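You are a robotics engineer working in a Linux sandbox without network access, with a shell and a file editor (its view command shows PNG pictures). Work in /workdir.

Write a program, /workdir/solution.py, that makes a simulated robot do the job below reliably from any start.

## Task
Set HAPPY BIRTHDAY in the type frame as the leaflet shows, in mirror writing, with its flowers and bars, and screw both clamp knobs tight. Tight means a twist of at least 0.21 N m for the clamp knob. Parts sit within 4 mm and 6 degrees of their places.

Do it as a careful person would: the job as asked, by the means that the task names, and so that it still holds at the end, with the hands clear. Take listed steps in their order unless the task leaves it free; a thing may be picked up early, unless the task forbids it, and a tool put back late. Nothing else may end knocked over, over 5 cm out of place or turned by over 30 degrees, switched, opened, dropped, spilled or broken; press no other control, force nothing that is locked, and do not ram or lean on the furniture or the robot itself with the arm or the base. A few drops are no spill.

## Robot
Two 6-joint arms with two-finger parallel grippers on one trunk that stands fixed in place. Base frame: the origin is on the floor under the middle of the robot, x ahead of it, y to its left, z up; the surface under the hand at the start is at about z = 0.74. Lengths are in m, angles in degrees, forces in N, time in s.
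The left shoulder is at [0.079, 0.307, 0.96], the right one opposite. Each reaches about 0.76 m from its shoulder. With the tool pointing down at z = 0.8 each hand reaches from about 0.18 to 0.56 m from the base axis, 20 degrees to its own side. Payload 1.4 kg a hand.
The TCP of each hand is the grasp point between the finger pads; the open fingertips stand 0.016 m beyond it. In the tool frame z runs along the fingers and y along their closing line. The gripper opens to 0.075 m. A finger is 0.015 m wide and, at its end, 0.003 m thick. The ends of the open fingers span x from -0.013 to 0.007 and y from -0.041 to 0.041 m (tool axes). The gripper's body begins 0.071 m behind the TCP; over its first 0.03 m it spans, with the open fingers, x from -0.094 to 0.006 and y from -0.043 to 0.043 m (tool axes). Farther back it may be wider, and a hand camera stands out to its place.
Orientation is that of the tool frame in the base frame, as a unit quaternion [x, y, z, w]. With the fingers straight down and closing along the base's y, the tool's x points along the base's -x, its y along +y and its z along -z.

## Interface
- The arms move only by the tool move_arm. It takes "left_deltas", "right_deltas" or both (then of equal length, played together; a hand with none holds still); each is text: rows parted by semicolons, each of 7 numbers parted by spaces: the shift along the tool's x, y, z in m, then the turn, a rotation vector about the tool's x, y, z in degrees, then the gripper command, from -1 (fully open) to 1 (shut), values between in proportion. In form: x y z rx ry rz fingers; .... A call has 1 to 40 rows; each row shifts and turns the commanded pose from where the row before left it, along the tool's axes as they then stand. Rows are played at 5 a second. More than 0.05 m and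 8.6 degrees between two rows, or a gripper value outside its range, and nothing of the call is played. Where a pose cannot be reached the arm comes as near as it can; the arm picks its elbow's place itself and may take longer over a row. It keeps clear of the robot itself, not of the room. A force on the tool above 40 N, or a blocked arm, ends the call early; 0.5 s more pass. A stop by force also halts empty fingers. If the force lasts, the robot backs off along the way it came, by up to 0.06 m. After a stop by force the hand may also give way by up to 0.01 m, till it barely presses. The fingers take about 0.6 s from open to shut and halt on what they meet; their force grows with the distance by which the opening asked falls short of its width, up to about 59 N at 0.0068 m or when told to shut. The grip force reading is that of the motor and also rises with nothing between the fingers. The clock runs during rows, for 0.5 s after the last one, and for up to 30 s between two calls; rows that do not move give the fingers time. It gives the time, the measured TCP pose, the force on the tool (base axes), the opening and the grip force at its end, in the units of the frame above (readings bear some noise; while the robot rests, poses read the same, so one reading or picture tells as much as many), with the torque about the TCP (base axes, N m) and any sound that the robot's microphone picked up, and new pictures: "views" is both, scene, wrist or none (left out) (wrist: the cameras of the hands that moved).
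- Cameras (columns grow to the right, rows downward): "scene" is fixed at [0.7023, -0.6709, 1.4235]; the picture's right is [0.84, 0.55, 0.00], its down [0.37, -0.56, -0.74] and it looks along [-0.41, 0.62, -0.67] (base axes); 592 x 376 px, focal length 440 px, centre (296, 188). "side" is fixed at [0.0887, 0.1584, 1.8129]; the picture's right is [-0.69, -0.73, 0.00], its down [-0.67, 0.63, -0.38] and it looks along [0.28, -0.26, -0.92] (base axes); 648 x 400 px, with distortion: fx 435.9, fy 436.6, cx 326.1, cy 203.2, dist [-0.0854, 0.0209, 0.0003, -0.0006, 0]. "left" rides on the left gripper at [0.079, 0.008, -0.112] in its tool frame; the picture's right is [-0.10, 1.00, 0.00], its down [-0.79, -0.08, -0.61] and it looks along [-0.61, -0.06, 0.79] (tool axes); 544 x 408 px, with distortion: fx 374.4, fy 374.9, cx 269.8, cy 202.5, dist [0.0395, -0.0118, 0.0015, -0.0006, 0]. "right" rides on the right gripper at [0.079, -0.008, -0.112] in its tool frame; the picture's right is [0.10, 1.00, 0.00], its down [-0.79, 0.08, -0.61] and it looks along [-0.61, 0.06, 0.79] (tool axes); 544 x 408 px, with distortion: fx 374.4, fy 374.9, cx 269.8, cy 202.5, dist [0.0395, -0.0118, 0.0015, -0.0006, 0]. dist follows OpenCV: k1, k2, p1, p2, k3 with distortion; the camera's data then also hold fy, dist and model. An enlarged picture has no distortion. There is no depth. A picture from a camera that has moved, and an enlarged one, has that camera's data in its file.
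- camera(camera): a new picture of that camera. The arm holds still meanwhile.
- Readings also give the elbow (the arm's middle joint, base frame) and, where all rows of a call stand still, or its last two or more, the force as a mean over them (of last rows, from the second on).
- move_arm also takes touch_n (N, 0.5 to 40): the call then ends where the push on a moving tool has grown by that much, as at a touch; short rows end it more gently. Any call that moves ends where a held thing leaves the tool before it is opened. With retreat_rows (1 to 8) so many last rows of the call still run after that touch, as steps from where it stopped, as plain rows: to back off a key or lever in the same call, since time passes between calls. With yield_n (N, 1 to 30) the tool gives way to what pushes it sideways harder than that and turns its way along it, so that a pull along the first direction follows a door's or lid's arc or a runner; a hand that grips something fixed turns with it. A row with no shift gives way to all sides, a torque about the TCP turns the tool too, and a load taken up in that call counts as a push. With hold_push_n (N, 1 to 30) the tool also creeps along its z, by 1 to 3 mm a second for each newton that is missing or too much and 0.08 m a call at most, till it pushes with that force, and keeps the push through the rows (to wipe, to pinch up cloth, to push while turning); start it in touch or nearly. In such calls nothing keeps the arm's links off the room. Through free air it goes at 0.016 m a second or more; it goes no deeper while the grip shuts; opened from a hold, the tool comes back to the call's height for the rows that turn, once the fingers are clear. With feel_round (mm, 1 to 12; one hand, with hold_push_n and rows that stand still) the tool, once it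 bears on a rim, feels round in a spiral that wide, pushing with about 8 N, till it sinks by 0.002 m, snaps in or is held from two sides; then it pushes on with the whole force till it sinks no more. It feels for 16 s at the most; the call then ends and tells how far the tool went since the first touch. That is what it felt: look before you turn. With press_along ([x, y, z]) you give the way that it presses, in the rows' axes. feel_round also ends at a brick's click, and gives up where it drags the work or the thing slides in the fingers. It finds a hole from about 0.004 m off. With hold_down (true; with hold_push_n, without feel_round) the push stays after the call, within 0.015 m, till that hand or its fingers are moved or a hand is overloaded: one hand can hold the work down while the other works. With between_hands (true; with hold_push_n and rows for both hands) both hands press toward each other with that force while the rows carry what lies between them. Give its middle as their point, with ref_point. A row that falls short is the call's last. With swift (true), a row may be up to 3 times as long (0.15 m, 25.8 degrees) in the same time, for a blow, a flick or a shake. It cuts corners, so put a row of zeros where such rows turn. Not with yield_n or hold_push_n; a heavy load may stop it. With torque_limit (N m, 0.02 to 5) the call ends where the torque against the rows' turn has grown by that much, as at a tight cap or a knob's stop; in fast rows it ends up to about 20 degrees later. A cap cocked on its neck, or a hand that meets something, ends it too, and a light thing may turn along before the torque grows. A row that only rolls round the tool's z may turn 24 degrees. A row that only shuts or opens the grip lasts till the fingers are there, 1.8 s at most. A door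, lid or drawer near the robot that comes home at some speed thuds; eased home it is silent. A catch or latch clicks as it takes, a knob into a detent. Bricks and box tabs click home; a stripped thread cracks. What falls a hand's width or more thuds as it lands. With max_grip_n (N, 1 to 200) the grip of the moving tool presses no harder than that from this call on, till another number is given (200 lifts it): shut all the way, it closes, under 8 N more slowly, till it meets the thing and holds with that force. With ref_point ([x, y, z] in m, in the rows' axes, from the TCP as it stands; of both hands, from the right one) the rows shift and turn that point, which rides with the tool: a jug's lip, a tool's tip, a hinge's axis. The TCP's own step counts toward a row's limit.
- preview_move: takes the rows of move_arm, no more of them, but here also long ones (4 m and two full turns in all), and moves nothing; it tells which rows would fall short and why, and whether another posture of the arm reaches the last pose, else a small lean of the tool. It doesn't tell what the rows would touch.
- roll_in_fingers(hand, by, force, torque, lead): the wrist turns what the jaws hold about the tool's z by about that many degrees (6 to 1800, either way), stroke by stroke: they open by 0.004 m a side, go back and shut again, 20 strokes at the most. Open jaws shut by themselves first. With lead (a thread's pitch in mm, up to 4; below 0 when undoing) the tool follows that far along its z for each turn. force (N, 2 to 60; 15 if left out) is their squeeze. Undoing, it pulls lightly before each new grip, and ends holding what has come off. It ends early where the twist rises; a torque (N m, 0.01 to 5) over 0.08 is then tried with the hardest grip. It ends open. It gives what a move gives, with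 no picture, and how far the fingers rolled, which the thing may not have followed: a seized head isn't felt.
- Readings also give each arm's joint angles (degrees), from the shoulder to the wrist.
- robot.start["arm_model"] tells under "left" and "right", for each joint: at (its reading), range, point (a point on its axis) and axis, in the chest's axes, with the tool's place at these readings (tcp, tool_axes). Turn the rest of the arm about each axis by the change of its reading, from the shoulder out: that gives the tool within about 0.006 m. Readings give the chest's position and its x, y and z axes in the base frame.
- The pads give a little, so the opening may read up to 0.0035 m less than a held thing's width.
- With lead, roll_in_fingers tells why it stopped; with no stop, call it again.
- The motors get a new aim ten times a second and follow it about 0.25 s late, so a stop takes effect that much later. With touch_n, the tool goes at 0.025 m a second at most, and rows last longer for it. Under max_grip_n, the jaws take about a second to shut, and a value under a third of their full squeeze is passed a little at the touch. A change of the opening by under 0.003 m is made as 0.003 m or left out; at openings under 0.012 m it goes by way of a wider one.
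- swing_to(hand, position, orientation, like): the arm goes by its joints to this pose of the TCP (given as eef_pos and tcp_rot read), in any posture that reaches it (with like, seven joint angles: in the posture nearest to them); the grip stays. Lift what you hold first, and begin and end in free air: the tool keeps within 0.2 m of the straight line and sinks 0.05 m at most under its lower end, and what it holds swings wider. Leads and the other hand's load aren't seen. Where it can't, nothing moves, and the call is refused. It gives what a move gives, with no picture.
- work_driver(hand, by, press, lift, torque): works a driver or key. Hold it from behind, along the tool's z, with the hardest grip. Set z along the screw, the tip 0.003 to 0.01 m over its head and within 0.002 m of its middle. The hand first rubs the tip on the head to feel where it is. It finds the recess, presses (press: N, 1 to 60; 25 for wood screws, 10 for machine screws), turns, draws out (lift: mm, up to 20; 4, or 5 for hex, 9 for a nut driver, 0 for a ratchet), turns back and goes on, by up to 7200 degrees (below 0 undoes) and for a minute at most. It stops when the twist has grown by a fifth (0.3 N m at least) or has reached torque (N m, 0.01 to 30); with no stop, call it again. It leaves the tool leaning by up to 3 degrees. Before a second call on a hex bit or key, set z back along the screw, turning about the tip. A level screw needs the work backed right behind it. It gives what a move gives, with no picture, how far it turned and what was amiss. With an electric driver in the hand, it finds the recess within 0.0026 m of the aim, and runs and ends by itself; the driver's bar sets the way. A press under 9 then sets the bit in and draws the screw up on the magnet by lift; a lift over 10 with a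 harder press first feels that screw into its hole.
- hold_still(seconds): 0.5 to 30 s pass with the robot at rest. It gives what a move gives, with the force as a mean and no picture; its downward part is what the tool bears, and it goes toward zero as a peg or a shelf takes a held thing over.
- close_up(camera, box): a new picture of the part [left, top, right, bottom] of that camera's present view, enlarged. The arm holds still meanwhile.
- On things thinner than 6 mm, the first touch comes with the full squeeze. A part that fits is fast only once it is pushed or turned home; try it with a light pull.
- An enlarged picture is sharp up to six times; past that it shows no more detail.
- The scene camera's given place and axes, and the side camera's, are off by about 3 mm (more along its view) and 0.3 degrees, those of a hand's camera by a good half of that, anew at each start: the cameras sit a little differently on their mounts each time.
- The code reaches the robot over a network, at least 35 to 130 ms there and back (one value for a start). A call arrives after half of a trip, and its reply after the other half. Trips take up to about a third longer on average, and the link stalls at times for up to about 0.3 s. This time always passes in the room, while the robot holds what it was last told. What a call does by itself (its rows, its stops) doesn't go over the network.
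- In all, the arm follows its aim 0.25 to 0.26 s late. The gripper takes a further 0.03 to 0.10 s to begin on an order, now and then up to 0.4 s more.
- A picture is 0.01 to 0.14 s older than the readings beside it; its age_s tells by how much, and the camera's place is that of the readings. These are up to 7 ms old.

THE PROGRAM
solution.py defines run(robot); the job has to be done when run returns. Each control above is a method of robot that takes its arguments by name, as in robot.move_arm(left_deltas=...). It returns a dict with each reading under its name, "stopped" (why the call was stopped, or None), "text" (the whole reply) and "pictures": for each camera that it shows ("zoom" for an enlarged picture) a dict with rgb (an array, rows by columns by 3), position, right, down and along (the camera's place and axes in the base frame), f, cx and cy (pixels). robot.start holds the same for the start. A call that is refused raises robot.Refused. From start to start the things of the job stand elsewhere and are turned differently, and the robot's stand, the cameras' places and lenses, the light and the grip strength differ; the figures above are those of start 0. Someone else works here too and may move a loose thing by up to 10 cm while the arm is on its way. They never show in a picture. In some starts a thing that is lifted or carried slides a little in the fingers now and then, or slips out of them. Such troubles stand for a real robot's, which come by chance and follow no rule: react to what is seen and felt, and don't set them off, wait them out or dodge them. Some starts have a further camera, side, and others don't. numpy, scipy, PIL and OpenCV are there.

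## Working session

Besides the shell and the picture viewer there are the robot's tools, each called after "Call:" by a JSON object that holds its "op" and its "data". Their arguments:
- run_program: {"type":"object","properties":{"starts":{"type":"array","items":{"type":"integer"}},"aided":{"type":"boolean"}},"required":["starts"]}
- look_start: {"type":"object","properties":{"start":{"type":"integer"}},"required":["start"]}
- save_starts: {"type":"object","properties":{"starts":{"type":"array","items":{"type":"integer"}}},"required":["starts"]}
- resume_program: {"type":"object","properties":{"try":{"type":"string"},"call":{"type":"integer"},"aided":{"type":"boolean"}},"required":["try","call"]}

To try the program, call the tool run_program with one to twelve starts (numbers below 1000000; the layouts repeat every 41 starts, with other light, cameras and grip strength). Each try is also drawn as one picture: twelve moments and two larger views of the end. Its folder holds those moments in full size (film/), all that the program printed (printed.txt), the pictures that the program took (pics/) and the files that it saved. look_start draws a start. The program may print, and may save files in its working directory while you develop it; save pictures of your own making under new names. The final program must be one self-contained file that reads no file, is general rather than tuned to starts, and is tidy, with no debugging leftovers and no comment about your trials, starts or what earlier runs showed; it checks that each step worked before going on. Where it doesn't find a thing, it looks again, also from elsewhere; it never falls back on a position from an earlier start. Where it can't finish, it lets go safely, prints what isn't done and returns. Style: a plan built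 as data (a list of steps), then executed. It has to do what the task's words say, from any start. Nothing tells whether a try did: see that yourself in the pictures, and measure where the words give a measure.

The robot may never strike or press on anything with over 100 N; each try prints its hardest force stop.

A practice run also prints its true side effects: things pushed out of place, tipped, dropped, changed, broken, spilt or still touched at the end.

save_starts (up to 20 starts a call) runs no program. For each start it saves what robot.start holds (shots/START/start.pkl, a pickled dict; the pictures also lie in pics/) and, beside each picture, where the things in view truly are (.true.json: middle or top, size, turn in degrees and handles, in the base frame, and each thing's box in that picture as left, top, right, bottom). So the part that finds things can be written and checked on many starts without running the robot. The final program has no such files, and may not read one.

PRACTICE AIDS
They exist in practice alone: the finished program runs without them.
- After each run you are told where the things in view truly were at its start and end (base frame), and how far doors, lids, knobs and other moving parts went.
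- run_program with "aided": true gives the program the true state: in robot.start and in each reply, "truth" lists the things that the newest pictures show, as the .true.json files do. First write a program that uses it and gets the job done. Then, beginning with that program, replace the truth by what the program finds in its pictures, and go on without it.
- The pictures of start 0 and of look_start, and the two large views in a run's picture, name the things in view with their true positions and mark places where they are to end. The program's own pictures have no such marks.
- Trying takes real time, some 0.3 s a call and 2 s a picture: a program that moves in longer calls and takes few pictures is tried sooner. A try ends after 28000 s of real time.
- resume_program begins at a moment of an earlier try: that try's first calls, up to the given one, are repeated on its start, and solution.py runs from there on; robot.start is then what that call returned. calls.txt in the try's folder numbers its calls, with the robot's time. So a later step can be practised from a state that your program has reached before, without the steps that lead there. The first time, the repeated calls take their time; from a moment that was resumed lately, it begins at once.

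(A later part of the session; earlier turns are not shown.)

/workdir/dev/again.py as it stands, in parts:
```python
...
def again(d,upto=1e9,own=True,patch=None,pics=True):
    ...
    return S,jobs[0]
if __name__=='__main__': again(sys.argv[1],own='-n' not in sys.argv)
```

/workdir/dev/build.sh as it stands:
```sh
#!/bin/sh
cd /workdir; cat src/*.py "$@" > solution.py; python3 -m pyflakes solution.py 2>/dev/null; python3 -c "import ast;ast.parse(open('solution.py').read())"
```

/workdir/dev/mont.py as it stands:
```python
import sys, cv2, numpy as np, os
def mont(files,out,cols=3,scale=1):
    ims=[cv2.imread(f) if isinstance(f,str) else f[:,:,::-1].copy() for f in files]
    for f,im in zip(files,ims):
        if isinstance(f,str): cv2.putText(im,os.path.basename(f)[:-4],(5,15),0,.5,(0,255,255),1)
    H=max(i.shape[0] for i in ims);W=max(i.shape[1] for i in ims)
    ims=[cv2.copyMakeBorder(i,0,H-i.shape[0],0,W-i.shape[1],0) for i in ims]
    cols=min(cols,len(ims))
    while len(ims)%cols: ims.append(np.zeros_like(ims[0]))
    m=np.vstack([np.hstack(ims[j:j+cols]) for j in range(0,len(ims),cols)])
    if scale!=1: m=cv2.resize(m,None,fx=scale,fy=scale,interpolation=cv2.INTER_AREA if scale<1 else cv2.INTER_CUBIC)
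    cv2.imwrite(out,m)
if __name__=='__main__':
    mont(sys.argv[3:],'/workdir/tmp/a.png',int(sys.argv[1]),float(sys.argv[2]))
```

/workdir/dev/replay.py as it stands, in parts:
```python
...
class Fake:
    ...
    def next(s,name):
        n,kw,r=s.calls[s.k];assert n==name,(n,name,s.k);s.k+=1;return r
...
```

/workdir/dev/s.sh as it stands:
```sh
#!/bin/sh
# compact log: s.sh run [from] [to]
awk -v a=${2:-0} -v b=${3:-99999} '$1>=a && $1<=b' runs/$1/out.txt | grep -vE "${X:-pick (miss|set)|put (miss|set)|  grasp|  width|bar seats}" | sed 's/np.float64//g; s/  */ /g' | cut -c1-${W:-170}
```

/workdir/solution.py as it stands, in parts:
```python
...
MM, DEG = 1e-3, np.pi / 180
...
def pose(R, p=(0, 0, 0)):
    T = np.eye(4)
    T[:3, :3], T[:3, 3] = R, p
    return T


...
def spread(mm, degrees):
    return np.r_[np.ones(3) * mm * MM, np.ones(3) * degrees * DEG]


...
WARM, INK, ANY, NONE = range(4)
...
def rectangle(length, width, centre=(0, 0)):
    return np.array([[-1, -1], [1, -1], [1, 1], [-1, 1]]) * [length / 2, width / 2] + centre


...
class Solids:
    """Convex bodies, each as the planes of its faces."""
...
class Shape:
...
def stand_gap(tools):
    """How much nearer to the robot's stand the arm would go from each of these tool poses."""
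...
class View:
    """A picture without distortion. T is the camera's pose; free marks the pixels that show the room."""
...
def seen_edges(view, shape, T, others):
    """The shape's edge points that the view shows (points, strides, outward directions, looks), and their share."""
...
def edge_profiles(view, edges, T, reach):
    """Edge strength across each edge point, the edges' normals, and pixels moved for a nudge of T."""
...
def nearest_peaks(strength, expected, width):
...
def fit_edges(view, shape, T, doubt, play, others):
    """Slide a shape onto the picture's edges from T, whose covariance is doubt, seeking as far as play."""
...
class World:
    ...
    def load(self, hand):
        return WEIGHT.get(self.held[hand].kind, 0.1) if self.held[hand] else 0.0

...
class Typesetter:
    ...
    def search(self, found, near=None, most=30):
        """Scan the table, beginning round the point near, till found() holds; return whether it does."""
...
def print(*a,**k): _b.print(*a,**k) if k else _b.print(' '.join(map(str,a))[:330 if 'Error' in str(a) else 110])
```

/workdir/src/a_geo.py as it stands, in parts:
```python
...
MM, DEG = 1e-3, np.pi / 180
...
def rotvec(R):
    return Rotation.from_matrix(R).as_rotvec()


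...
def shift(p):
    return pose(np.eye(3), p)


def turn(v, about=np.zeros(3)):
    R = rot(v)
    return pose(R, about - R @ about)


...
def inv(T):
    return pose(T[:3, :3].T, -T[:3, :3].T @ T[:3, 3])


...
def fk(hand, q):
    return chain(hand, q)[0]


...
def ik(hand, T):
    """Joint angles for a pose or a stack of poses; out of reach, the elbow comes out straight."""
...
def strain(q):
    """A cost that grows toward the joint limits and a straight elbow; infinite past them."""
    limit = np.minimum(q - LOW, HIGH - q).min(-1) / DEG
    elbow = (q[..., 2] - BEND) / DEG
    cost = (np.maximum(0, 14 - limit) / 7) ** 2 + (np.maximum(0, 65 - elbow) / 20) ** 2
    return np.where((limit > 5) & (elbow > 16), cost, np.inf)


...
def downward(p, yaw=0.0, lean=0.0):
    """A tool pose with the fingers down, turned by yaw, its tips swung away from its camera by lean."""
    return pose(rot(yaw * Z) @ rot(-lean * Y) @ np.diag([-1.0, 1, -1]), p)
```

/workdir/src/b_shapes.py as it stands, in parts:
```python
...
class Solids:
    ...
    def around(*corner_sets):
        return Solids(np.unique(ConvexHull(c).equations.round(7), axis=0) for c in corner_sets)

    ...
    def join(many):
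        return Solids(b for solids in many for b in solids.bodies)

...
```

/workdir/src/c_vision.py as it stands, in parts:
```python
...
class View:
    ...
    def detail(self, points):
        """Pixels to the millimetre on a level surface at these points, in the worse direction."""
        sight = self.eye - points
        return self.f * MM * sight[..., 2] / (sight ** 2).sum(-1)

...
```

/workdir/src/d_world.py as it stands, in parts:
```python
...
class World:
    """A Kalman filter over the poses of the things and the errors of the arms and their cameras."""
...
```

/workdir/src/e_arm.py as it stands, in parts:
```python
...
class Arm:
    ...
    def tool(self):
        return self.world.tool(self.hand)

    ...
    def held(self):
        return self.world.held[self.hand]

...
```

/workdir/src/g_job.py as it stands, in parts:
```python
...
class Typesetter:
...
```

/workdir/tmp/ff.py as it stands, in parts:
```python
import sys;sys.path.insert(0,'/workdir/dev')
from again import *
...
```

View /workdir/runs/024_start2/film.png

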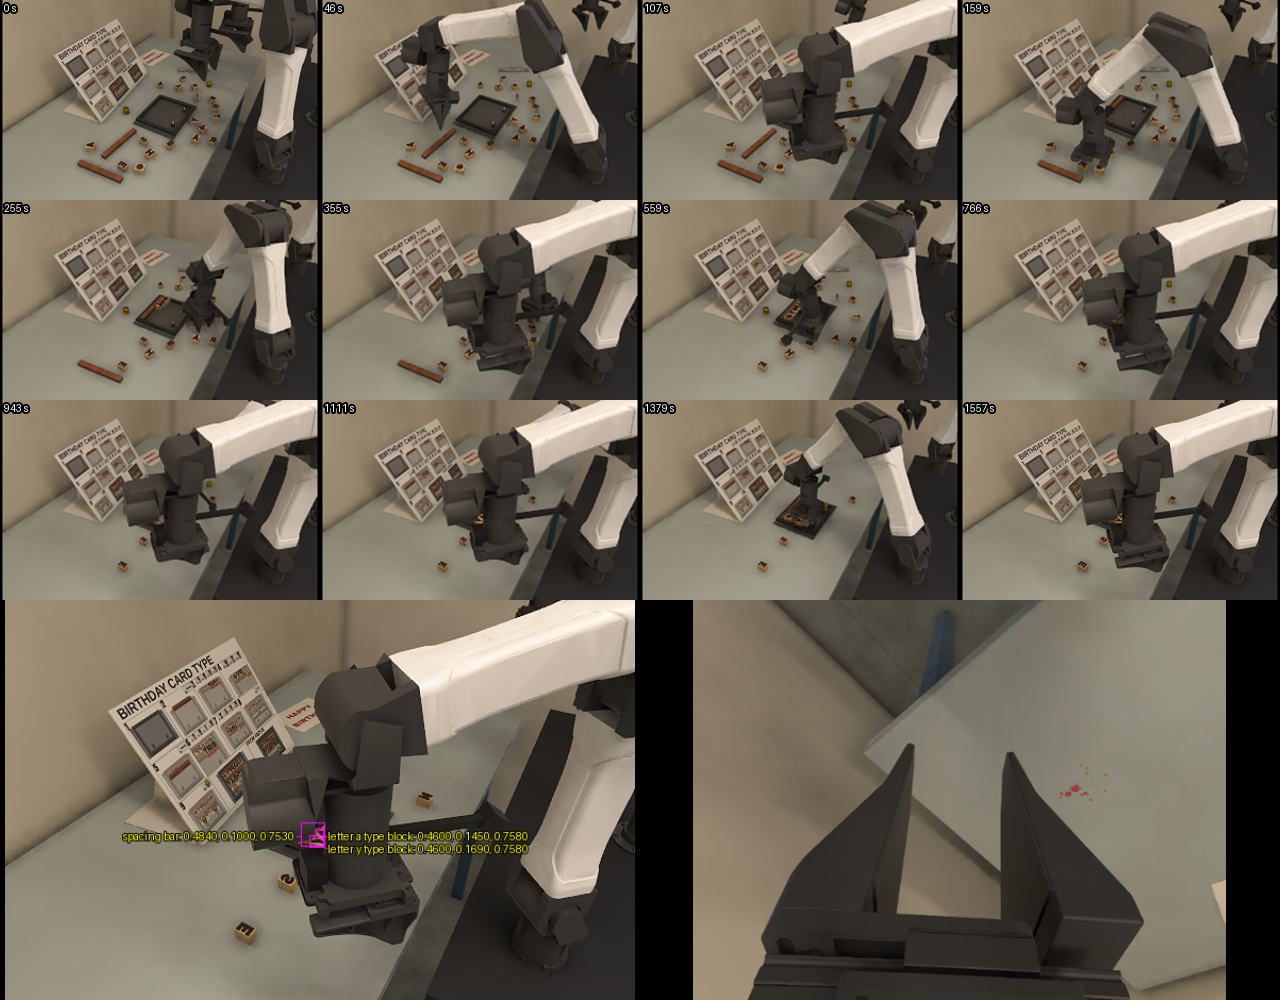

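```bash
cd /workdir; cat > tmp/q5.py <<'E'
import pickle,sys,re,numpy as np
sys.path.insert(0,'/workdir')
from solution import *
np.set_printoptions(precision=3,suppress=True,linewidth=200)
d=sys.argv[1];a,b=int(sys.argv[2]),int(sys.argv[3])
f=open('runs/'+d+'/log.pkl','rb');pickle.load(f);n=0
while n<b:
    name,kw,r=pickle.load(f);n+=1
    if n>=a and 'refused' not in r and name!='camera':
        h=next((k[:-7] for k in kw if k.endswith('_deltas')),kw.get('hand'))
        T=pose(Rotation.from_quat(r[h+'_tcp_rot']).as_matrix(),r[h+'_eef_pos'])
        m=re.search(r'\(row.*',r['text'])
        print(n,name[:5],kw.get(h+'_deltas','').count(';')+1,T[:3,3],T[:3,2].round(2),T[:3,0].round(2),'gap %.3f'%stand_gap(T),r[h+'_grip_width'],r[h+'_contact_force'],m[0][:90] if m else '')
E
python3 tmp/q5.py 024_start0 337 360; python3 dev/mont.py 3 0.45 runs/024_start0/o034[0-9].jpg runs/024_start0/o035*.jpg; ls runs/024_start0/o034* runs/024_start0/o035*
```

```text
337 swing 1 [ 0.354 -0.038  0.813] [ 0.29  0.18 -0.94] [-0.11  0.98  0.15] gap 0.093 0.045 [-1.4, 0.3, 0.9] 
338 move_ 2 [ 0.354 -0.038  0.813] [ 0.29  0.18 -0.94] [-0.11  0.98  0.15] gap 0.093 0.045 [-0.6, 0.1, -0.3] 
339 move_ 24 [0.214 0.448 0.982] [ 0.01 -0.01 -1.  ] [-0.66 -0.75  0.  ] gap 0.119 0.045 [2.9, 1.5, 0.1] 
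340 move_ 17 [ 0.182 -0.107  0.8  ] [-0.53 -0.2  -0.82] [-0.73 -0.39  0.56] gap 0.015 0.038 [-1.1, -3.0, 1.7] 
342 move_ 8 [ 0.182 -0.107  0.8  ] [-0.53 -0.2  -0.82] [-0.73 -0.39  0.56] gap 0.015 0.038 [-1.0, -2.2, 1.0] (
344 move_ 4 [ 0.174 -0.11   0.763] [-0.55 -0.22 -0.8 ] [-0.72 -0.36  0.59] gap 0.009 0.038 [-0.7, -1.4, 2.0] 
345 move_ 4 [ 0.175 -0.11   0.764] [-0.55 -0.22 -0.8 ] [-0.72 -0.36  0.59] gap 0.011 0.038 [-0.5, -0.6, -2.3] 
346 move_ 4 [ 0.175 -0.11   0.764] [-0.55 -0.22 -0.81] [-0.72 -0.37  0.59] gap 0.010 0.0382 [0.5, -1.2, -3.2] 
347 move_ 3 [ 0.177 -0.11   0.765] [-0.55 -0.21 -0.81] [-0.72 -0.37  0.58] gap 0.012 0.0382 [1.0, -0.4, -3.2] 
348 move_ 1 [ 0.181 -0.117  0.766] [-0.54 -0.22 -0.81] [-0.73 -0.35  0.59] gap 0.016 0.0182 [2.7, -2.3, 0.6] 
349 move_ 8 [ 0.179 -0.118  0.79 ] [-0.55 -0.22 -0.81] [-0.73 -0.35  0.59] gap 0.015 0.0182 [0.4, -0.6, -2.3] 
350 swing 1 [ 0.179 -0.118  0.79 ] [-0.55 -0.22 -0.81] [-0.73 -0.35  0.59] gap 0.015 0.0182 [-0.5, -0.6, 0.8] 
351 move_ 2 [ 0.179 -0.118  0.79 ] [-0.55 -0.22 -0.81] [-0.73 -0.35  0.59] gap 0.015 0.0182 [-0.5, -0.4, -0.4]
353 move_ 6 [ 0.181 -0.118  0.81 ] [-0.54 -0.21 -0.81] [-0.74 -0.35  0.58] gap 0.016 0.0182 [0.0, -0.2, -2.4] 
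354 move_ 10 [ 0.181 -0.118  0.81 ] [-0.54 -0.21 -0.81] [-0.74 -0.35  0.58] gap 0.016 0.0182 [1.7, 0.5, -1.7] 
355 move_ 1 [ 0.181 -0.118  0.81 ] [-0.54 -0.21 -0.81] [-0.74 -0.35  0.58] gap 0.016 0.0182 [1.2, 2.0, -2.8] 
357 move_ 1 [ 0.181 -0.118  0.81 ] [-0.54 -0.21 -0.81] [-0.74 -0.35  0.58] gap 0.016 0.0182 [0.6, 1.9, -3.3] 
359 move_ 1 [ 0.181 -0.118  0.81 ] [-0.54 -0.21 -0.81] [-0.74 -0.35  0.58] gap 0.016 0.0182 [0.7, 0.5, -1.7] 
runs/024_start0/o0341.jpg
runs/024_start0/o0343.jpg
runs/024_start0/o0352.jpg
```

View /workdir/tmp/a.png

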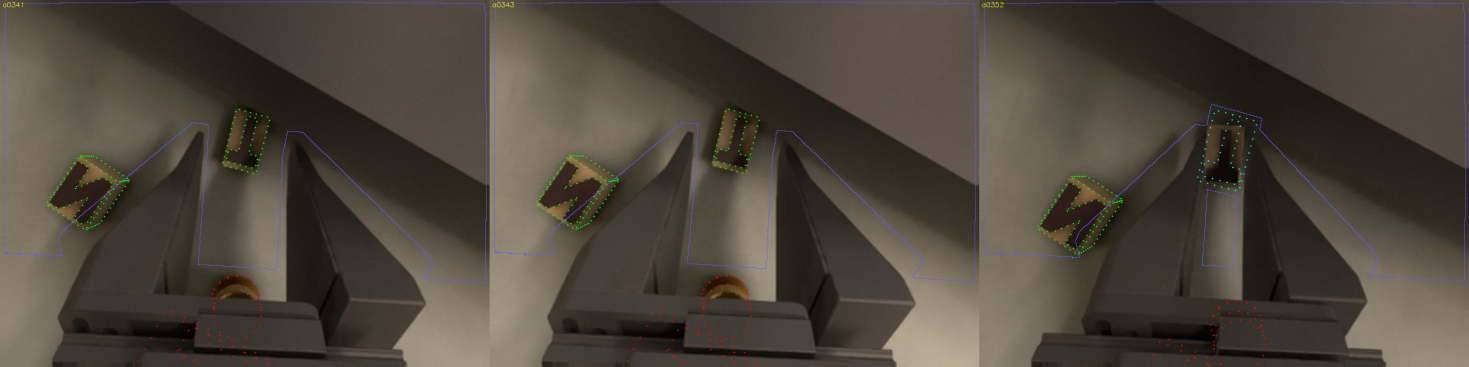

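```bash
cd /workdir; X="scan|pick" W=150 sh dev/s.sh 024_start2 525 640 | sed 's/array//g'| grep -v "grasp"; echo; X="scan|pick" W=150 sh dev/s.sh 024_start1 455 510 | sed 's/array//g'
```

```text
 532 887 width 0.0233 0.0235 57.7
 538 895 put miss [ 1.1 -0.7 1. -0. -0.2 -0.3]
 538 895 put set [ 1.1 -0.7 1. -0. -0.2 -0.3]
 540 897 put miss [ 2.5 0.8 8.1 0. -0.4 0.3]
 544 902 put set [ 3.4 1.5 7.6 0.2 -0.5 -0. ]
 544 902 TROUBLE lay the clamp bar the clamp does not get to its place
 552 913 put miss [-0.3 0.4 -0.6 -0.1 0.3 0. ]
 552 913 put set [-0.3 0.4 -0.6 -0.1 0.3 0. ]
 553 915 put down [ 0.6 -0.9 3.3 -0.2 -0.2 -0.2]
 557 920 lies True [ 1. -3.6 0.1 -0.1 -0. 0.2]
 557 920 move clamp right cost 1.5 direct [ 0.451 -0.103] [ 0. 9.519 30.899] [-0. -0.643 -0.766] 0.041499999999999995
 562 925 width 0.023 0.0235 58.0
 568 933 put miss [-0.2 0.5 -0.1 -0.1 -0.1 0.1]
 568 933 put set [-0.2 0.5 -0.1 -0.1 -0.1 0.1]
 570 935 put miss [ 1.1 2.2 9.1 0.2 -0.2 0. ]
 574 941 put set [ 4.9 2. 8. 0.3 -1.7 0.2]
 574 941 TROUBLE lay the clamp bar the clamp does not get to its place
 582 953 put miss [ 0.1 -0.6 -1. 0. 0.1 -0. ]
 582 953 put set [ 0.1 -0.6 -1. 0. 0.1 -0. ]
 583 955 put down [-1.3 -0.8 3.6 0. 0.2 -0.2]
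 587 959 lies True [ 0.6 1.2 0. -0.1 -0. -1.3]
 587 959 move clamp right cost 1.5 direct [ 0.476 -0.074] [ 0. 9.519 30.899] [-0. -0.643 -0.766] 0.041499999999999995
 594 967 width 0.023 0.0235 58.2
 600 976 put miss [-1.1 -0. -0.6 -0.2 -0.2 -0.2]
 600 976 put set [-1.1 -0. -0.6 -0.2 -0.2 -0.2]
 602 978 put miss [-1.3 -0. -0.2 -0.3 0. -0.2]
 603 980 put set [-0.8 0.4 -0.7 -0.2 -0.1 -0.2]
 604 985 put down [-3.6 7. 11. 1.5 0.3 0.3]
 604 985 TROUBLE lay the clamp bar the clamp does not go down into the frame
 612 999 put miss [-0.8 -1.1 -1.1 -0.1 -0.1 -0. ]
 612 999 put set [-0.8 -1.1 -1.1 -0.1 -0.1 -0. ]
 613 1001 put down [ 1.5 2.2 3.4 0.5 -0.4 -0.1]
 617 1005 lies True [-1. 4. 0. -0.1 -0. -0.2]
 617 1005 move clamp left cost 1.1 direct [0.299 0.054] [ 0. 4.533 33.377] [-0. -0.342 -0.94 ] 0.041499999999999995
 623 1021 width 0.0235 0.0235 57.8
 629 1028 put miss [0.9 0.6 0.3 0. 0.1 0.2]
 629 1028 put set [0.9 0.6 0.3 0. 0.1 0.2]
 631 1030 put miss [ 0.9 0. 0.8 -0.1 -0.2 0.1]
 631 1030 put set [ 0.9 0. 0.8 -0.1 -0.2 0.1]
 632 1035 put down [-2.1 3.7 4.5 0.6 0.5 0.1]
 635 1038 lies True [ 0.7 -0.7 0.1 -0. -0. -0.1]
 637 1042 inspected 0.00019908609046983584 [ 0.3 -0.5 0.1 0. -0. -0.1]
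 637 1042 == start knob 1 on its stud
 637 1042 move knob right cost 6.8 direct [ 0.395 -0.19 ] [-1.794 0. 29.931] [ 0.174 0. -0.985] 0.043

 460 776 width 0.0231 0.0235 49.8
 462 778 grasp [(([ 0.2, -0.1, -0.2, -0. , -0.6, -0.2]), 0.52), (([ 1. , 0.2, -1.6, -0.1, -0.3, -0.2]), 0.56)]
 464 782 grasp [(([ 0.4, 0. , -0.5, -0. , -0.3, 0.2]), 0.57), (([ 1.3, 0.5, -2.1, 0.1, -0.1, 0.2]), 0.76)]
 466 784 grasp [(([ 0.3, 0.7, -0.7, -0.1, -0. , -0. ]), 0.74), (([ 0.4, 0.6, -0.8, 0.2, 0. , 0.1]), 0.75)]
 466 784 put miss [-1.7 1.3 0.9 -0. -0.1 0.2]
 467 785 put set [ 0.7 -0.6 0.8 -0. 0. -0.1]
 469 787 grasp [(([ 0.4, 0.7, -0.8, -0. , 0.2, -0. ]), 0.73), (([ 1.7, 1.4, -3.3, -0.2, 0.8, -0.1]), 0.8)]
 469 787 put miss [-0.3 0.7 9.1 0.1 0.1 0. ]
 473 793 put set [ 0.7 0.9 8.2 -0. -0.4 -0.4]
 473 793 TROUBLE lay the clamp bar the clamp does not get to its place
 479 803 grasp [(([ 0.2, 0.6, -0.7, -0. , 1.2, -0.1]), 0.59), (([ 0.4, 0.6, -1. , -0. , 1.5, -0.1]), 0.59)]
 481 806 grasp [(([ 0.5, 0.8, -1.1, 0. , 1.2, -0.1]), 0.49), (([ 2.8, 2.8, -5.5, -0.1, 2.4, -0.1]), 0.74)]
 481 806 put miss [-0.7 -6.9 -0.1 -2.3 -0.9 0.5]
 485 812 put set [ 0.2 0.4 -0.1 0.2 -0.3 -0.3]
 486 814 put down [ 0.3 0.5 5.3 0.1 -0.1 -0.3]
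 490 818 lies True [-1.3 9.6 0.2 -0.1 -0. -0.2]
 490 818 move clamp left cost 1.2 direct [ 0.374 -0.091] [ 0. 4.533 33.377] [-0. -0.342 -0.94 ] 0.041499999999999995
 496 834 width 0.0235 0.0235 50.1
 498 836 grasp [(([ 0.2, -0.2, -0.5, -0. , 0. , 0.1]), 0.88), (([ 0.4, -0.4, -0.8, -0.2, 0.1, 0. ]), 0.88)]
 500 840 grasp [(([ 0.4, -0.2, -0.6, -0.1, 0.3, 0.1]), 0.88), (([ 0.7, -0.4, -1.1, -0.2, 0.5, -0. ]), 0.85)]
 502 842 grasp [(([ 0.1, 0.2, -0.2, -0. , 0.1, -0.1]), 0.9), (([ 0.2, 0.2, -0.4, -0.1, 0.2, -0.1]), 0.88)]
 502 842 put miss [-1. 1. -1.8 0. 0.3 0.2]
 502 842 put set [-1. 1. -1.8 0. 0.3 0.2]
 504 844 grasp [(([ 0.2, 0.7, -0.4, -0.1, -0. , -0.1]), 0.89), (([ 0.3, 0.7, -0.6, -0.1, 0. , -0.1]), 0.89)]
 504 844 put miss [-1.1 1.6 1.4 0. 0.3 0.4]
 506 847 put set [ 0.1 0.3 0.2 -0.2 0.2 -0.1]
 507 852 put down [-3.3 4. 3.9 0.5 0.6 0.4]
 510 855 lies True [ 0.7 -0.7 0.1 -0. -0. -0.1]
```

```bash
cd /workdir; python3 dev/mont.py 2 0.75 runs/024_start1/o0462.jpg runs/024_start1/o0469.jpg runs/024_start2/o0540.jpg runs/024_start2/o0602.jpg; X="scan|pick" W=150 sh dev/s.sh 024_start2 515 605 | sed 's/array//g'| grep -E "grasp|move"
```

```text
 516 859 grasp [(([ 0.2, 0.1, -0.1, -0. , 0.2, 0. ]), 0.77), (([ 0.8, 0. , 1.5, 0.1, 5.9, -0.1]), 0.84)]
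 524 872 move clamp right cost 2.5 direct [ 0.519 -0.286] [ 0. 9.519 30.899] [-0. -0.643 -0.766] 0.041499999999999995
 534 889 grasp [(([-0.4, -0.3, -0.3, 0.2, -1.1, -0.5]), 0.64), (([ 0.1, -0.5, -1.3, 0.2, -1.2, -0.5]), 0.63)]
 536 893 grasp [(([ 0.4, 0.1, -0.5, 0. , 0.1, 0.1]), 0.63), (([ 1.2, 0.4, -1.7, 0.2, 0.5, 0.1]), 0.71)]
 538 895 grasp [(([ 0.3, -0.2, -0.5, 0.1, -0.2, 0. ]), 0.67), (([ 1.1, 0.3, -1.9, 0.2, 0. , 0. ]), 0.75)]
 540 897 grasp [(([ 0.3, -0.1, -0.5, 0.1, 0.3, -0.1]), 0.69), (([ 0.8, 0.5, -1.4, 0.2, 0.6, -0.1]), 0.71)]
 550 910 grasp [(([ 0.1, -0.1, -0.1, 0.2, 0.1, -0.2]), 0.68), (([-0.7, 0.4, 1. , 0.2, -0.2, -0.2]), 0.62)]
 552 913 grasp [(([ 0.5, 0.2, -0.8, 0. , 0.2, -0. ]), 0.82), (([ 2.1, -0.3, -3.7, 0.2, 0.7, 0.1]), 0.77)]
 557 920 move clamp right cost 1.5 direct [ 0.451 -0.103] [ 0. 9.519 30.899] [-0. -0.643 -0.766] 0.041499999999999995
 564 928 grasp [(([-0.3, -0. , 0.1, 0.1, -1. , -0.2]), 0.65), (([-0.4, -0.1, 0.3, 0. , -1.2, -0.2]), 0.63)]
 566 931 grasp [(([ 0.5, 0.1, -0.6, 0.1, 0. , 0.1]), 0.63), (([ 1.2, 0.4, -1.9, 0.2, 0.3, 0.2]), 0.75)]
 568 933 grasp [(([ 0.3, 0.5, -0.7, -0. , 0. , -0. ]), 0.73), (([ 0.4, 0.8, -1. , 0.2, 0.1, 0.1]), 0.76)]
 570 935 grasp [(([ 0.4, 0.9, -0.9, -0. , 0.3, -0.1]), 0.78), (([ 0.9, 1.1, -1.6, -0. , 0.4, -0. ]), 0.77)]
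 580 950 grasp [(([ 0.4, 0.7, -0.9, -0. , 0.8, 0. ]), 0.67), (([ 2.1, 2.1, -4. , -0.1, 1.7, -0.1]), 0.67)]
 582 953 grasp [(([ 0.5, 0.7, -1. , 0. , 0.7, -0. ]), 0.66), (([ 2.5, 2.4, -4.7, -0.2, 1.8, -0.2]), 0.72)]
 587 959 move clamp right cost 1.5 direct [ 0.476 -0.074] [ 0. 9.519 30.899] [-0. -0.643 -0.766] 0.041499999999999995
 596 969 grasp [(([ 0.3, 0.3, 0.5, -0. , 0.3, 0.3]), 0.54), (([0.1, 0.7, 0.8, 0.3, 0.4, 0.4]), 0.55)]
 598 974 grasp [(([ 1.4, 0.1, 0.6, 0.2, -1.7, -0.2]), 0.73), (([ 1.6, 0.8, 0.2, 0.2, -2. , -0.2]), 0.74)]
 600 976 grasp [(([ 0.1, 0.7, -0.4, -0. , -0.3, -0.1]), 0.75), (([ 0.1, 0.8, -0.4, 0.2, -0.4, 0. ]), 0.72)]
 602 978 grasp [(([ 0.1, 0.5, -0.4, -0. , -0. , -0.1]), 0.8), (([-0. , 0.4, -0.1, 0.1, -0.1, 0. ]), 0.77)]
```

View /workdir/tmp/a.png

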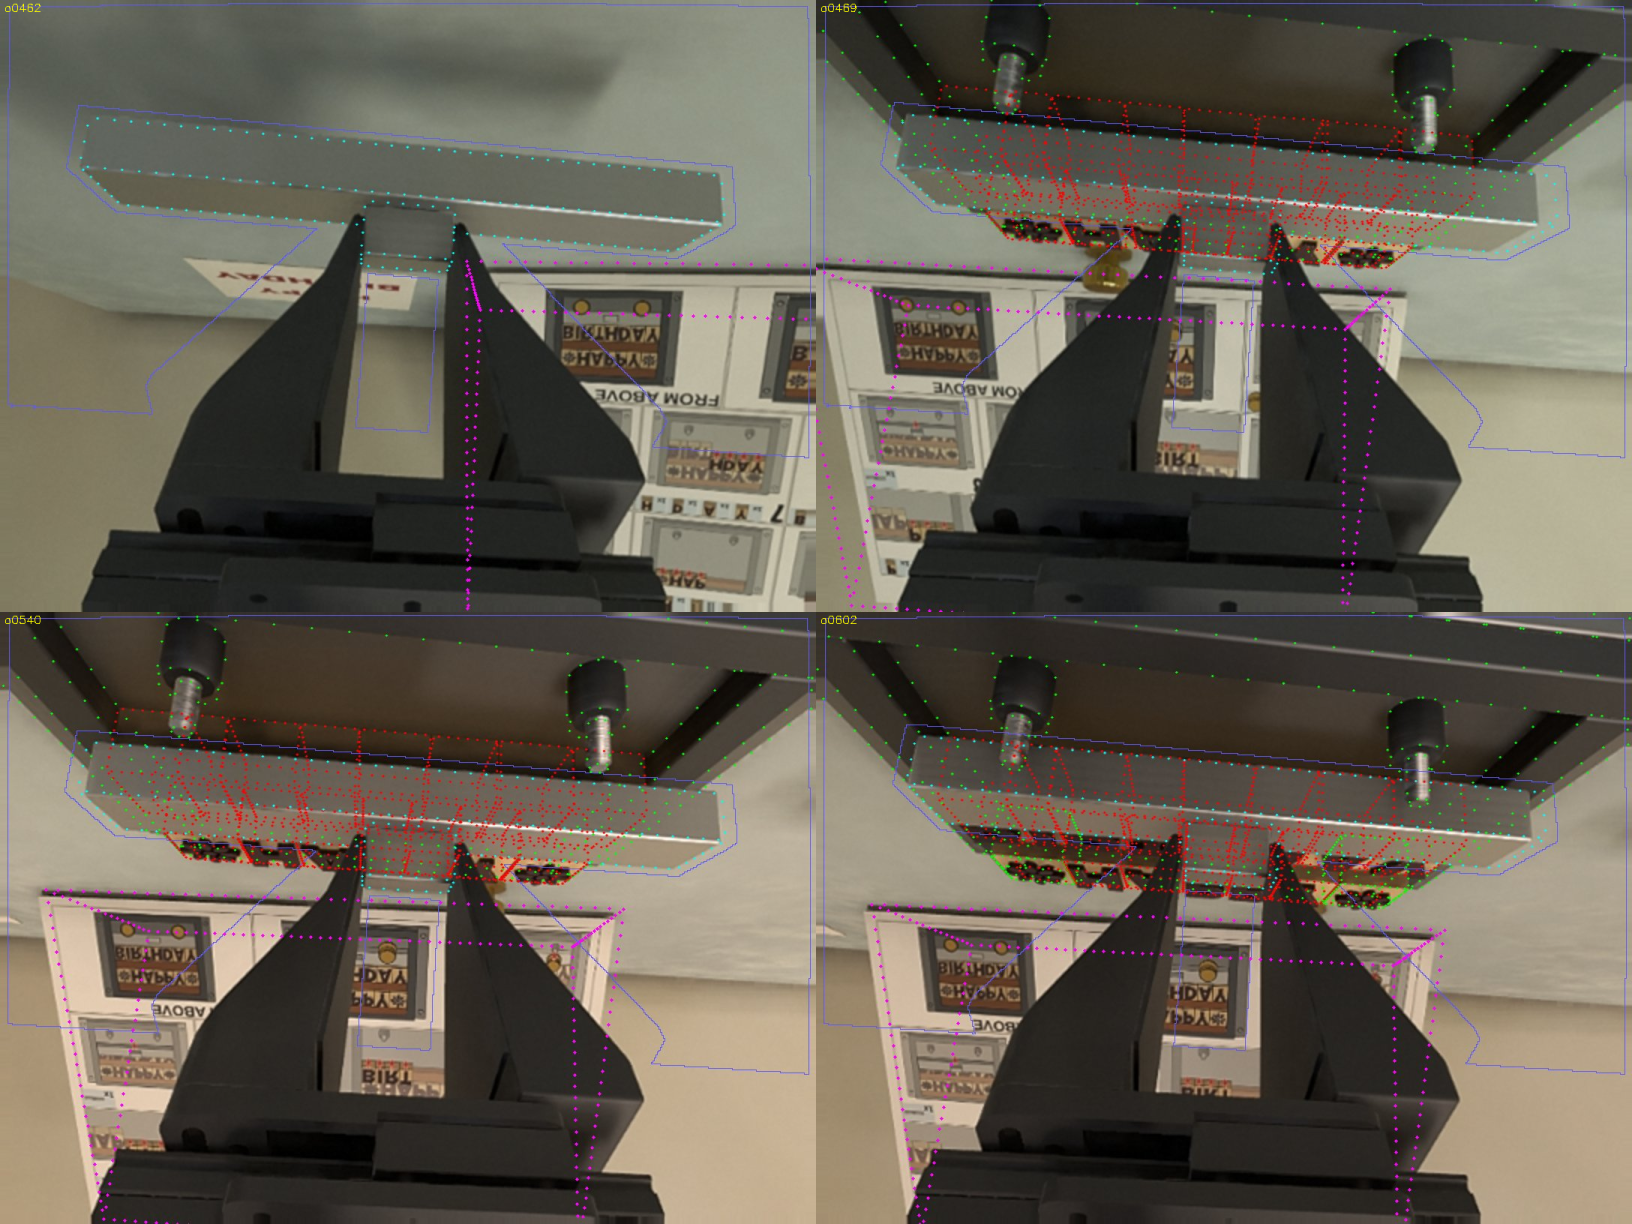

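```bash
cd /workdir; cat > tmp/c1.py <<'E'
import sys,pickle,copy;sys.path.insert(0,'/workdir/dev')
from again import *
import numpy as np
got=[]
def patch(S):
    cg=S.Typesetter.check_grasp;tr=S.World.track
    def keep(view): return dict(f=view.f,centre=view.centre,size=view.size,T=view.T.copy(),rgb=view.rgb,tone=view.tone.copy(),free=view.free.copy(),hand=view.hand)
    def cg2(self,arm,view):
        got.append(('held',arm.held.kind,self.robot.n,keep(view),arm.tool@arm.grasp,arm.tool,[]));cg(self,arm,view)
    def tr2(self,view,thing,m):
        ok=tr(self,view,thing,m)
        if ok and thing.kind in('clamp',) and view.detail(thing.middle)>.9: got.append(('lying',thing.kind,0,keep(view),thing.T.copy(),None,self.around(thing.T,thing.kind,[thing]).bodies))
        return ok
    S.Typesetter.check_grasp=cg2;S.World.track=tr2;S._save=lambda *a:None
again('runs/'+sys.argv[1],upto=int(sys.argv[2]),patch=patch,pics=False)
pickle.dump(got,open('/workdir/tmp/views_%s.pkl'%sys.argv[1],'wb'));print(len(got))
E
(time python3 tmp/c1.py 024_start2 700) 2>&1 | tail -5; (time python3 tmp/c1.py 024_start1 560) 2>&1 | tail -5
```

```text
125

real	0m55.126s
user	1m20.720s
sys	0m2.096s
100

real	0m43.744s
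user	1m2.771s
sys	0m1.214s
```

```bash
cd /workdir; cat > tmp/c2.py <<'E'
import sys,pickle;sys.path.insert(0,'/workdir')
import solution as S
from solution import *
np.set_printoptions(precision=2,suppress=True,linewidth=200)
V=[]
for d in ('024_start1','024_start2'):
    for how,kind,n,v,T,tool,bodies in pickle.load(open(f'tmp/views_{d}.pkl','rb')):
        if kind=='clamp':
            w=View.__new__(View);w.__dict__.update(v);V.append((how,n,w,T,tool,Solids(bodies)))
held=[v for v in V if v[0]=='held'];lying=[v for v in V if v[0]=='lying']
print(len(held),len(lying))
def shape(L,W,H,l,w,h): return Shape([(rectangle(L*MM,W*MM),0,H*MM),(rectangle(l*MM,w*MM),H*MM,(H+h)*MM)],ANY,4*MM)
def score(sh,views,doubt):
    out=[]
    for how,n,w,T,tool,oth in views:
        f=fit_edges(w,sh,T,np.diag(doubt**2),8*MM,oth)
        if f is None: continue
        f=fit_edges(w,sh,f.T,np.diag(doubt**2),3*MM,oth)
        e=seen_edges(w,sh,f.T,oth);st,_,_=edge_profiles(w,e,f.T,4)
        found,trust=nearest_peaks(st,np.zeros(len(st)),1.5);out.append(np.mean((trust>.15)*np.exp(-found**2/2/.6**2)))
    return np.mean(out)
if __name__=='__main__':
    p=np.array([162,24,13,23.5,12,14.]);
    def both(p): sh=shape(*p);return score(sh,held[::2],spread(4,3)),score(sh,lying,np.r_[.002,.002,.0003,.003,.003,.03])
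    for it in range(2):
        for j,steps in ((2,[-1,0,1,2,3]),(1,[-2,-1,0,1,2]),(5,[-2,-1,0,1,2]),(4,[-1,0,1]),(0,[-2,0,2])):
            res=[]
            for s in steps:
                q=p.copy();q[j]+=s*(1,.5)[it];res.append(both(q))
            res=np.array(res);print(j,p[j]+np.array(steps)*(1,.5)[it],res[:,0].round(3).tolist(),res[:,1].round(3).tolist());p[j]+=steps[res.sum(1).argmax()]*(1,.5)[it]
    print(p)
E
time python3 tmp/c2.py
```

```text
32 31
2 [12. 13. 14. 15. 16.] [0.536, 0.565, 0.76, 0.806, 0.592] [0.63, 0.641, 0.692, 0.646, 0.591]
1 [22. 23. 24. 25. 26.] [0.766, 0.836, 0.806, 0.682, 0.61] [0.589, 0.636, 0.646, 0.595, 0.529]
5 [12. 13. 14. 15. 16.] [0.781, 0.798, 0.836, 0.79, 0.786] [0.59, 0.646, 0.636, 0.603, 0.581]
4 [11. 12. 13.] [0.832, 0.836, 0.81] [0.683, 0.636, 0.61]
0 [160. 162. 164.] [0.761, 0.832, 0.761] [0.635, 0.683, 0.629]
2 [14.5 15.  15.5 16.  16.5] [0.726, 0.832, 0.676, 0.613, 0.593] [0.736, 0.683, 0.601, 0.599, 0.574]
1 [22.  22.5 23.  23.5 24. ] [0.779, 0.79, 0.832, 0.816, 0.789] [0.637, 0.691, 0.683, 0.636, 0.62]
5 [13.  13.5 14.  14.5 15. ] [0.787, 0.799, 0.832, 0.795, 0.791] [0.627, 0.661, 0.683, 0.651, 0.616]
4 [10.5 11.  11.5] [0.823, 0.832, 0.816] [0.694, 0.683, 0.654]
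0 [161. 162. 163.] [0.799, 0.823, 0.812] [0.689, 0.694, 0.673]
[162.   23.   15.   23.5  10.5  14. ]
real	0m20.920s
user	0m20.715s
sys	0m0.378s
```

```bash
cd /workdir; cat > tmp/c3.py <<'E'
from c2 import *
for H in (13.8,14.2,14.6,15):
    print(H,[('%.2f/%.2f'%(score(sh,held[::2],spread(4,3)),score(sh,lying,np.r_[.002,.002,.0003,.003,.003,.03]))) for W in (22.5,23,23.5,24,24.5) for sh in [shape(162,W,H,23.5,11,14)]])
for h in (13,13.5,14,14.5,15):
    print(h,[('%.2f/%.2f'%(score(sh,held[::2],spread(4,3)),score(sh,lying,np.r_[.002,.002,.0003,.003,.003,.03]))) for l,w in ((23.5,10),(23.5,11),(23.5,12),(24.2,11),(24.2,12)) for sh in [shape(162,23.5,14.5,l,w,h)]])
E
PYTHONPATH=tmp python3 tmp/c3.py; grep -h -A6 "move clamp" runs/0*/out.txt | grep width | awk '{print $4,$5}' | sort | uniq -c; python3 - <<'E'
import glob,json
for f in glob.glob('/workdir/shots/*/pics/*.true.json')+glob.glob('/workdir/runs/*/pics/*.true.json')[:50]:
    d=json.load(open(f));d=d['things'] if isinstance(d,dict) else d
    for t in d:
        if 'lock' in t['name'] and 'block' not in t['name']: print(t);raise SystemExit
E
```

```text
      2 0.0114 0.012
      1 0.0116 0.012
      2 0.023 0.0235
      1 0.0231 0.0235
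      1 0.0233 0.0235
      5 0.0234 0.0235
      2 0.0235 0.0235Traceback (most recent call last):
  File "/workdir/tmp/c3.py", line 1, in <module>
    from c2 import *
  File "/workdir/tmp/c2.py", line 2, in <module>
    import solution as S
  File "/workdir/solution.py", line 10, in <module>
    import cv2
ModuleNotFoundError: No module named 'cv2'
```

```bash
cd /workdir; python3 tmp/c3.py; ls shots/0 shots/0/pics | head -20; head -c 600 shots/0/pics/*scene.true.json
```

```text
32 31
13.8 ['0.60/0.65', '0.64/0.67', '0.68/0.67', '0.71/0.66', '0.72/0.64']
14.2 ['0.66/0.69', '0.67/0.72', '0.74/0.70', '0.76/0.67', '0.74/0.63']
14.6 ['0.72/0.72', '0.76/0.73', '0.79/0.69', '0.76/0.65', '0.72/0.61']
15 ['0.79/0.69', '0.83/0.68', '0.82/0.64', '0.79/0.62', '0.71/0.59']
13 ['0.76/0.60', '0.74/0.64', '0.76/0.69', '0.76/0.64', '0.77/0.67']
13.5 ['0.77/0.65', '0.76/0.68', '0.76/0.68', '0.76/0.67', '0.76/0.68']
14 ['0.77/0.69', '0.78/0.70', '0.79/0.68', '0.78/0.67', '0.80/0.66']
14.5 ['0.79/0.69', '0.78/0.68', '0.78/0.66', '0.78/0.65', '0.78/0.64']
15 ['0.78/0.68', '0.77/0.66', '0.77/0.62', '0.78/0.64', '0.77/0.61']
shots/0:
pics
start.pkl

shots/0/pics:
000_left.json
000_left.png
000_left.true.json
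000_right.json
000_right.png
000_right.true.json
000_scene.json
000_scene.png
000_scene.true.json
000_side.json
000_side.png
000_side.true.json
{"time_s": 0.0, "things": [{"name": "flower type block", "centre": [0.366, -0.27, 0.752], "size": [0.027, 0.03, 0.023], "yaw": 138.0, "tilt": 0, "foot_top_z": [0.74, 0.763], "box": [254, 256, 273, 277]}, {"name": "letter h type block", "centre": [0.481, -0.194, 0.752], "size": [0.022, 0.03, 0.023], "yaw": 160.0, "tilt": 0, "foot_top_z": [0.74, 0.763], "box": [326, 256, 346, 277]}, {"name": "letter a type block", "centre": [0.508, 0.114, 0.752], "size": [0.024, 0.03, 0.023], "yaw": -83.0, "tilt": 0, "foot_top_z": [0.74, 0.763], "box": [403, 173, 420, 190]}, {"name": "letter p type block", "cent
```

```bash
cd /workdir; python3 - <<'E'
import pickle,re
f=open('runs/024_start0/log.pkl','rb');pickle.load(f)
for n in range(1,357):
    name,kw,r=pickle.load(f)
    if n in(342,344,353,354): print(n,[l for l in r['text'].split('\n') if 'row' in l],r['right_joint angles'],kw['right_deltas'][:230])
E
sed -n 1,200p dev/x6.py | head -70
```

```text
342 ["right hand out of reach, approached as far as the arm can: row 1 (row 1: the arm would meet the robot's body; short by 0.004 m and 0.0 degrees)"] [45.0, 43.3, 0.0, 104.7, 63.8, 76.3, 14.6] 0.0034326 -0.0038208 0.0026018 0.2450311 0.6142178 0.0079301 -0.0133333;-0.0019929 -0.0000406 0.0058826 0.0031255 0.3296721 0.1590124 -0.0133333;-0.0048416 -0.0001943 0.0082349 0.0528815 0.1069118 -0.0055891 -0.0133333;-0.0118779 
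344 [] [45.6, 50.3, 0.0, 104.7, 59.2, 76.1, 15.9] -0.0016220 0.0005582 0.0036233 0.0382474 0.1924790 0.4292311 -0.0133333;-0.0111828 -0.0006414 0.0207200 0.3447791 0.5489433 0.0564036 -0.0133333;-0.0066109 -0.0007098 0.0133344 0.1981115 0.3028586 -0.0413088 -0.0133333;0.0000000 0
353 [] [43.7, 41.8, 0.0, 106.0, 65.7, 77.2, 15.2] 0.0007185 0.0013192 -0.0072706 -0.2531658 -0.8325776 -0.2152013 1.0000000;0.0021676 0.0005614 -0.0050610 -0.0728126 -0.2683608 -0.0633939 1.0000000;0.0047241 0.0001497 -0.0064686 0.0002645 -0.0016972 0.0001595 1.0000000;0.0037823 
354 ["right hand out of reach, approached as far as the arm can: row 1 (row 1: the arm would meet the robot's body; short by 0.008 m and 1.0 degrees)"] [43.7, 41.8, 0.0, 106.0, 65.7, 77.2, 15.2] -0.0014985 -0.0050751 0.0091758 0.7335524 1.6991831 0.1153474 1.0000000;-0.0071039 -0.0083969 -0.0040405 -0.4157978 0.2090219 0.6869097 1.0000000;-0.0133026 -0.0158407 -0.0099802 -1.3502494 -0.3087118 1.4536210 1.0000000;-0.015483

def knob_test(job,stud,hand):
    w=job.world;arm=job.take_turn(hand)
    knob=min(w.loose('knob'),key=lambda t:np.linalg.norm(t.T[:2,3]-shoulder(hand)[:2]))
    opts=[g for g in GRIPS['knob'] if g.T[2,2]<-.999]
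    costs=job.planner.reach(hand,knob.T,opts)+np.array([job.planner.taking(knob.T,g,knob)[0] for g in opts])
    grip=opts[costs.argmin()]
    job.pick(arm,knob,grip,0.043)
    top=STUD_TOP
    def at(yaw,z): return w.frame.T@flat(*stud,yaw,z)@inv(arm.grasp if arm.held else grasp)
    def where(): 
        T=inv(w.frame.T)@arm.tool@(arm.grasp if arm.held else grasp)
        r=arm.reply
        return ((T[:3,3]-[*stud,0])/MM).round(1),(T[:2,2]/DEG).round(1),round(heading(T)/DEG),'F',r[hand+'_contact_force'],r[hand+'_ft_torque'],r[hand+'_grip_width'],r['text'][-60:] if 'sound' in r['text'] else ''
    yaws=np.arange(360,-360,-4)*DEG
    ok=np.isfinite(w.strain(hand,np.array([at(y,top) for y in yaws])))
    runs=[list(g) for k,g in itertools.groupby(range(len(yaws)),key=lambda i:ok[i]) if k]
    run_=max(runs,key=len);y0,y1=yaws[run_[0]],yaws[run_[-1]]
    job.log('stroke',y0/DEG,y1/DEG)
    arm.travel(arm.above(at(y0,top+10*MM)));job.look(arm)
    for z in (10,3):
        arm.glide(at(y0,top+z*MM),pace=6*MM);job.look(arm)
        arm.settle(at(y0,top+z*MM),np.array([.6,.6,1.5,1,1,4])*spread(1,1),arm.grasp[:3,3]);job.log('hover',*where())
    for z in (-3,-8):
        arm.glide(at(y0,top+z*MM),pace=3*MM,touching=True);job.look(arm);job.log('press',z,*where())
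    def roll(a,b,z0,z1,**k):
        n=int(abs(b-a)/(7*DEG))+3
        arm.follow([w.angles_for(hand,at(a+(b-a)*s,z0+(z1-z0)*s)) for s in eased(n)],**k)
    ys=np.linspace(y0,y1,7)
    for a,b in zip(ys,ys[1:]):
        roll(a,b,top-8*MM,top-8*MM,touching=True);job.look(arm);job.log('roll',*where())
    z=(inv(w.frame.T)@arm.tool@arm.grasp)[2,3]
    arm.glide(at(y1,z+8*MM),pace=3*MM,touching=True);job.look(arm);job.log('lift',*where())
    z2=(inv(w.frame.T)@arm.tool@arm.grasp)[2,3]
    if z2>z+4*MM:
        arm.glide(at(y1,top-8*MM),pace=3*MM,touching=True)
        roll(y1,y0,top-8*MM,top-8*MM,touching=True);job.look(arm);job.log('back',*where())
        for a,b in zip(ys,ys[1:]):
            roll(a,b,top-14*MM,top-14*MM,touching=True);job.look(arm);job.log('roll',*where())
        z=(inv(w.frame.T)@arm.tool@arm.grasp)[2,3]
        arm.glide(at(y1,z+8*MM),pace=3*MM,touching=True);job.look(arm);job.log('lift',*where())
    arm.glide(at(y1,z),pace=3*MM,touching=True)
    grasp=arm.grasp
    for k in range(12):
        arm.fingers(0.037);arm.release()
        arm.glide(at(y1,z+0*MM),touching=True)
        roll(y1,y0,z,z)
        view=job.look(arm)
        fit=fit_edges(arm.view,SHAPES['knob'],w.frame.T@flat(*stud,0,z),np.diag(np.array([1*MM,1*MM,3*MM,3*DEG,3*DEG,.01])**2),5*MM,Solids([]))
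        if fit is None or fit.share<.4: job.log('knob lost',fit and fit.share);break
        T=inv(w.frame.T)@fit.T;job.log('knob',((T[:3,3]-[*stud,0])/MM).round(1),(T[:2,2]/DEG).round(1),fit.share);z=T[2,3]
        arm.settle(at(y0,z),np.array([1,1,1,1.5,1.5,4])*spread(1,1),TIP)
        arm.opening=0;arm.send([],rest=1,max_grip_n=25);job.log('grip',*where())
        if arm.width<.02: break
        for a,b in zip(ys[::2],ys[2::2]):
            roll(a,b,z-3*MM,z-3*MM,touching=True);job.log('roll',*where())
    arm.fingers(0.04);arm.release();arm.rise();job.look(arm)

def run(robot):
    t0=_time.time()
    job=Typesetter(_Rec(robot))
    try:
        job.find_frame();job.search(['clamp','knob']);w=job.world;w.found_at=[np.array(p) for p in ((.2,-.4),(.2,.4),(.5,.4),(.5,-.4))]
        job.bring('clamp',clamp_seat(-33.2*MM))
        knob_test(job,STUDS[1],'left')
        for a in job.arms.values(): a.park()
    except Exception: job.log(_tb.format_exc())
    print('%.0f s'%(_time.time()-t0))
```

```bash
cd /workdir; cat > dev/x8.py <<'E'

def run(robot):
    import pickle,re
    rng=np.random.default_rng(1);out=[];hand='right'
    q=ik(hand,downward([.33,-.15,.95],20*DEG));T0=fk(hand,q)
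    robot.swing_to(hand=hand,position=T0[:3,3].tolist(),orientation=Rotation.from_matrix(T0[:3,:3]).as_quat().tolist(),like=(np.insert(q,2,0)/DEG).tolist())
    while len(out)<500:
        yaw,lean,tilt=rng.uniform([-110,-42,-25],[170,45,25])*DEG
        p=np.array([0.33,rng.uniform(-.45,.15),rng.uniform(.755,.83 if len(out)%4 else .95)])
        T=downward(p,yaw,lean)@turn(tilt*X)
        line=np.array([shift(-k*.006*X)@T for k in range(36)])
        g=stand_gap(line);n=np.argmax(g<-0.02)
        if not n or g[0]<.03 or not np.isfinite(strain(ik(hand,line[:n]))).all(): continue
        qs=np.linspace(q,ik(hand,T),4)[1:]
        rows=[];b=T0
        for P in [fk(hand,a) for a in qs]+list(line[1:]):
            s=inv(b)@P;rows.append([*s[:3,3],*rotvec(s[:3,:3])/DEG,-1]);b=P
        try: r=robot.preview_move(right_deltas=';'.join(' '.join('%.6f'%v for v in row) for row in rows))
        except robot.Refused as e: out.append((T,'refused '+str(e)));continue
        out.append((T,r['text']))
    pickle.dump(out,open('prev.pkl','wb'));print(out[0][1][:300])
E
sh dev/build.sh dev/x8.py
```

```text
(no output)
```

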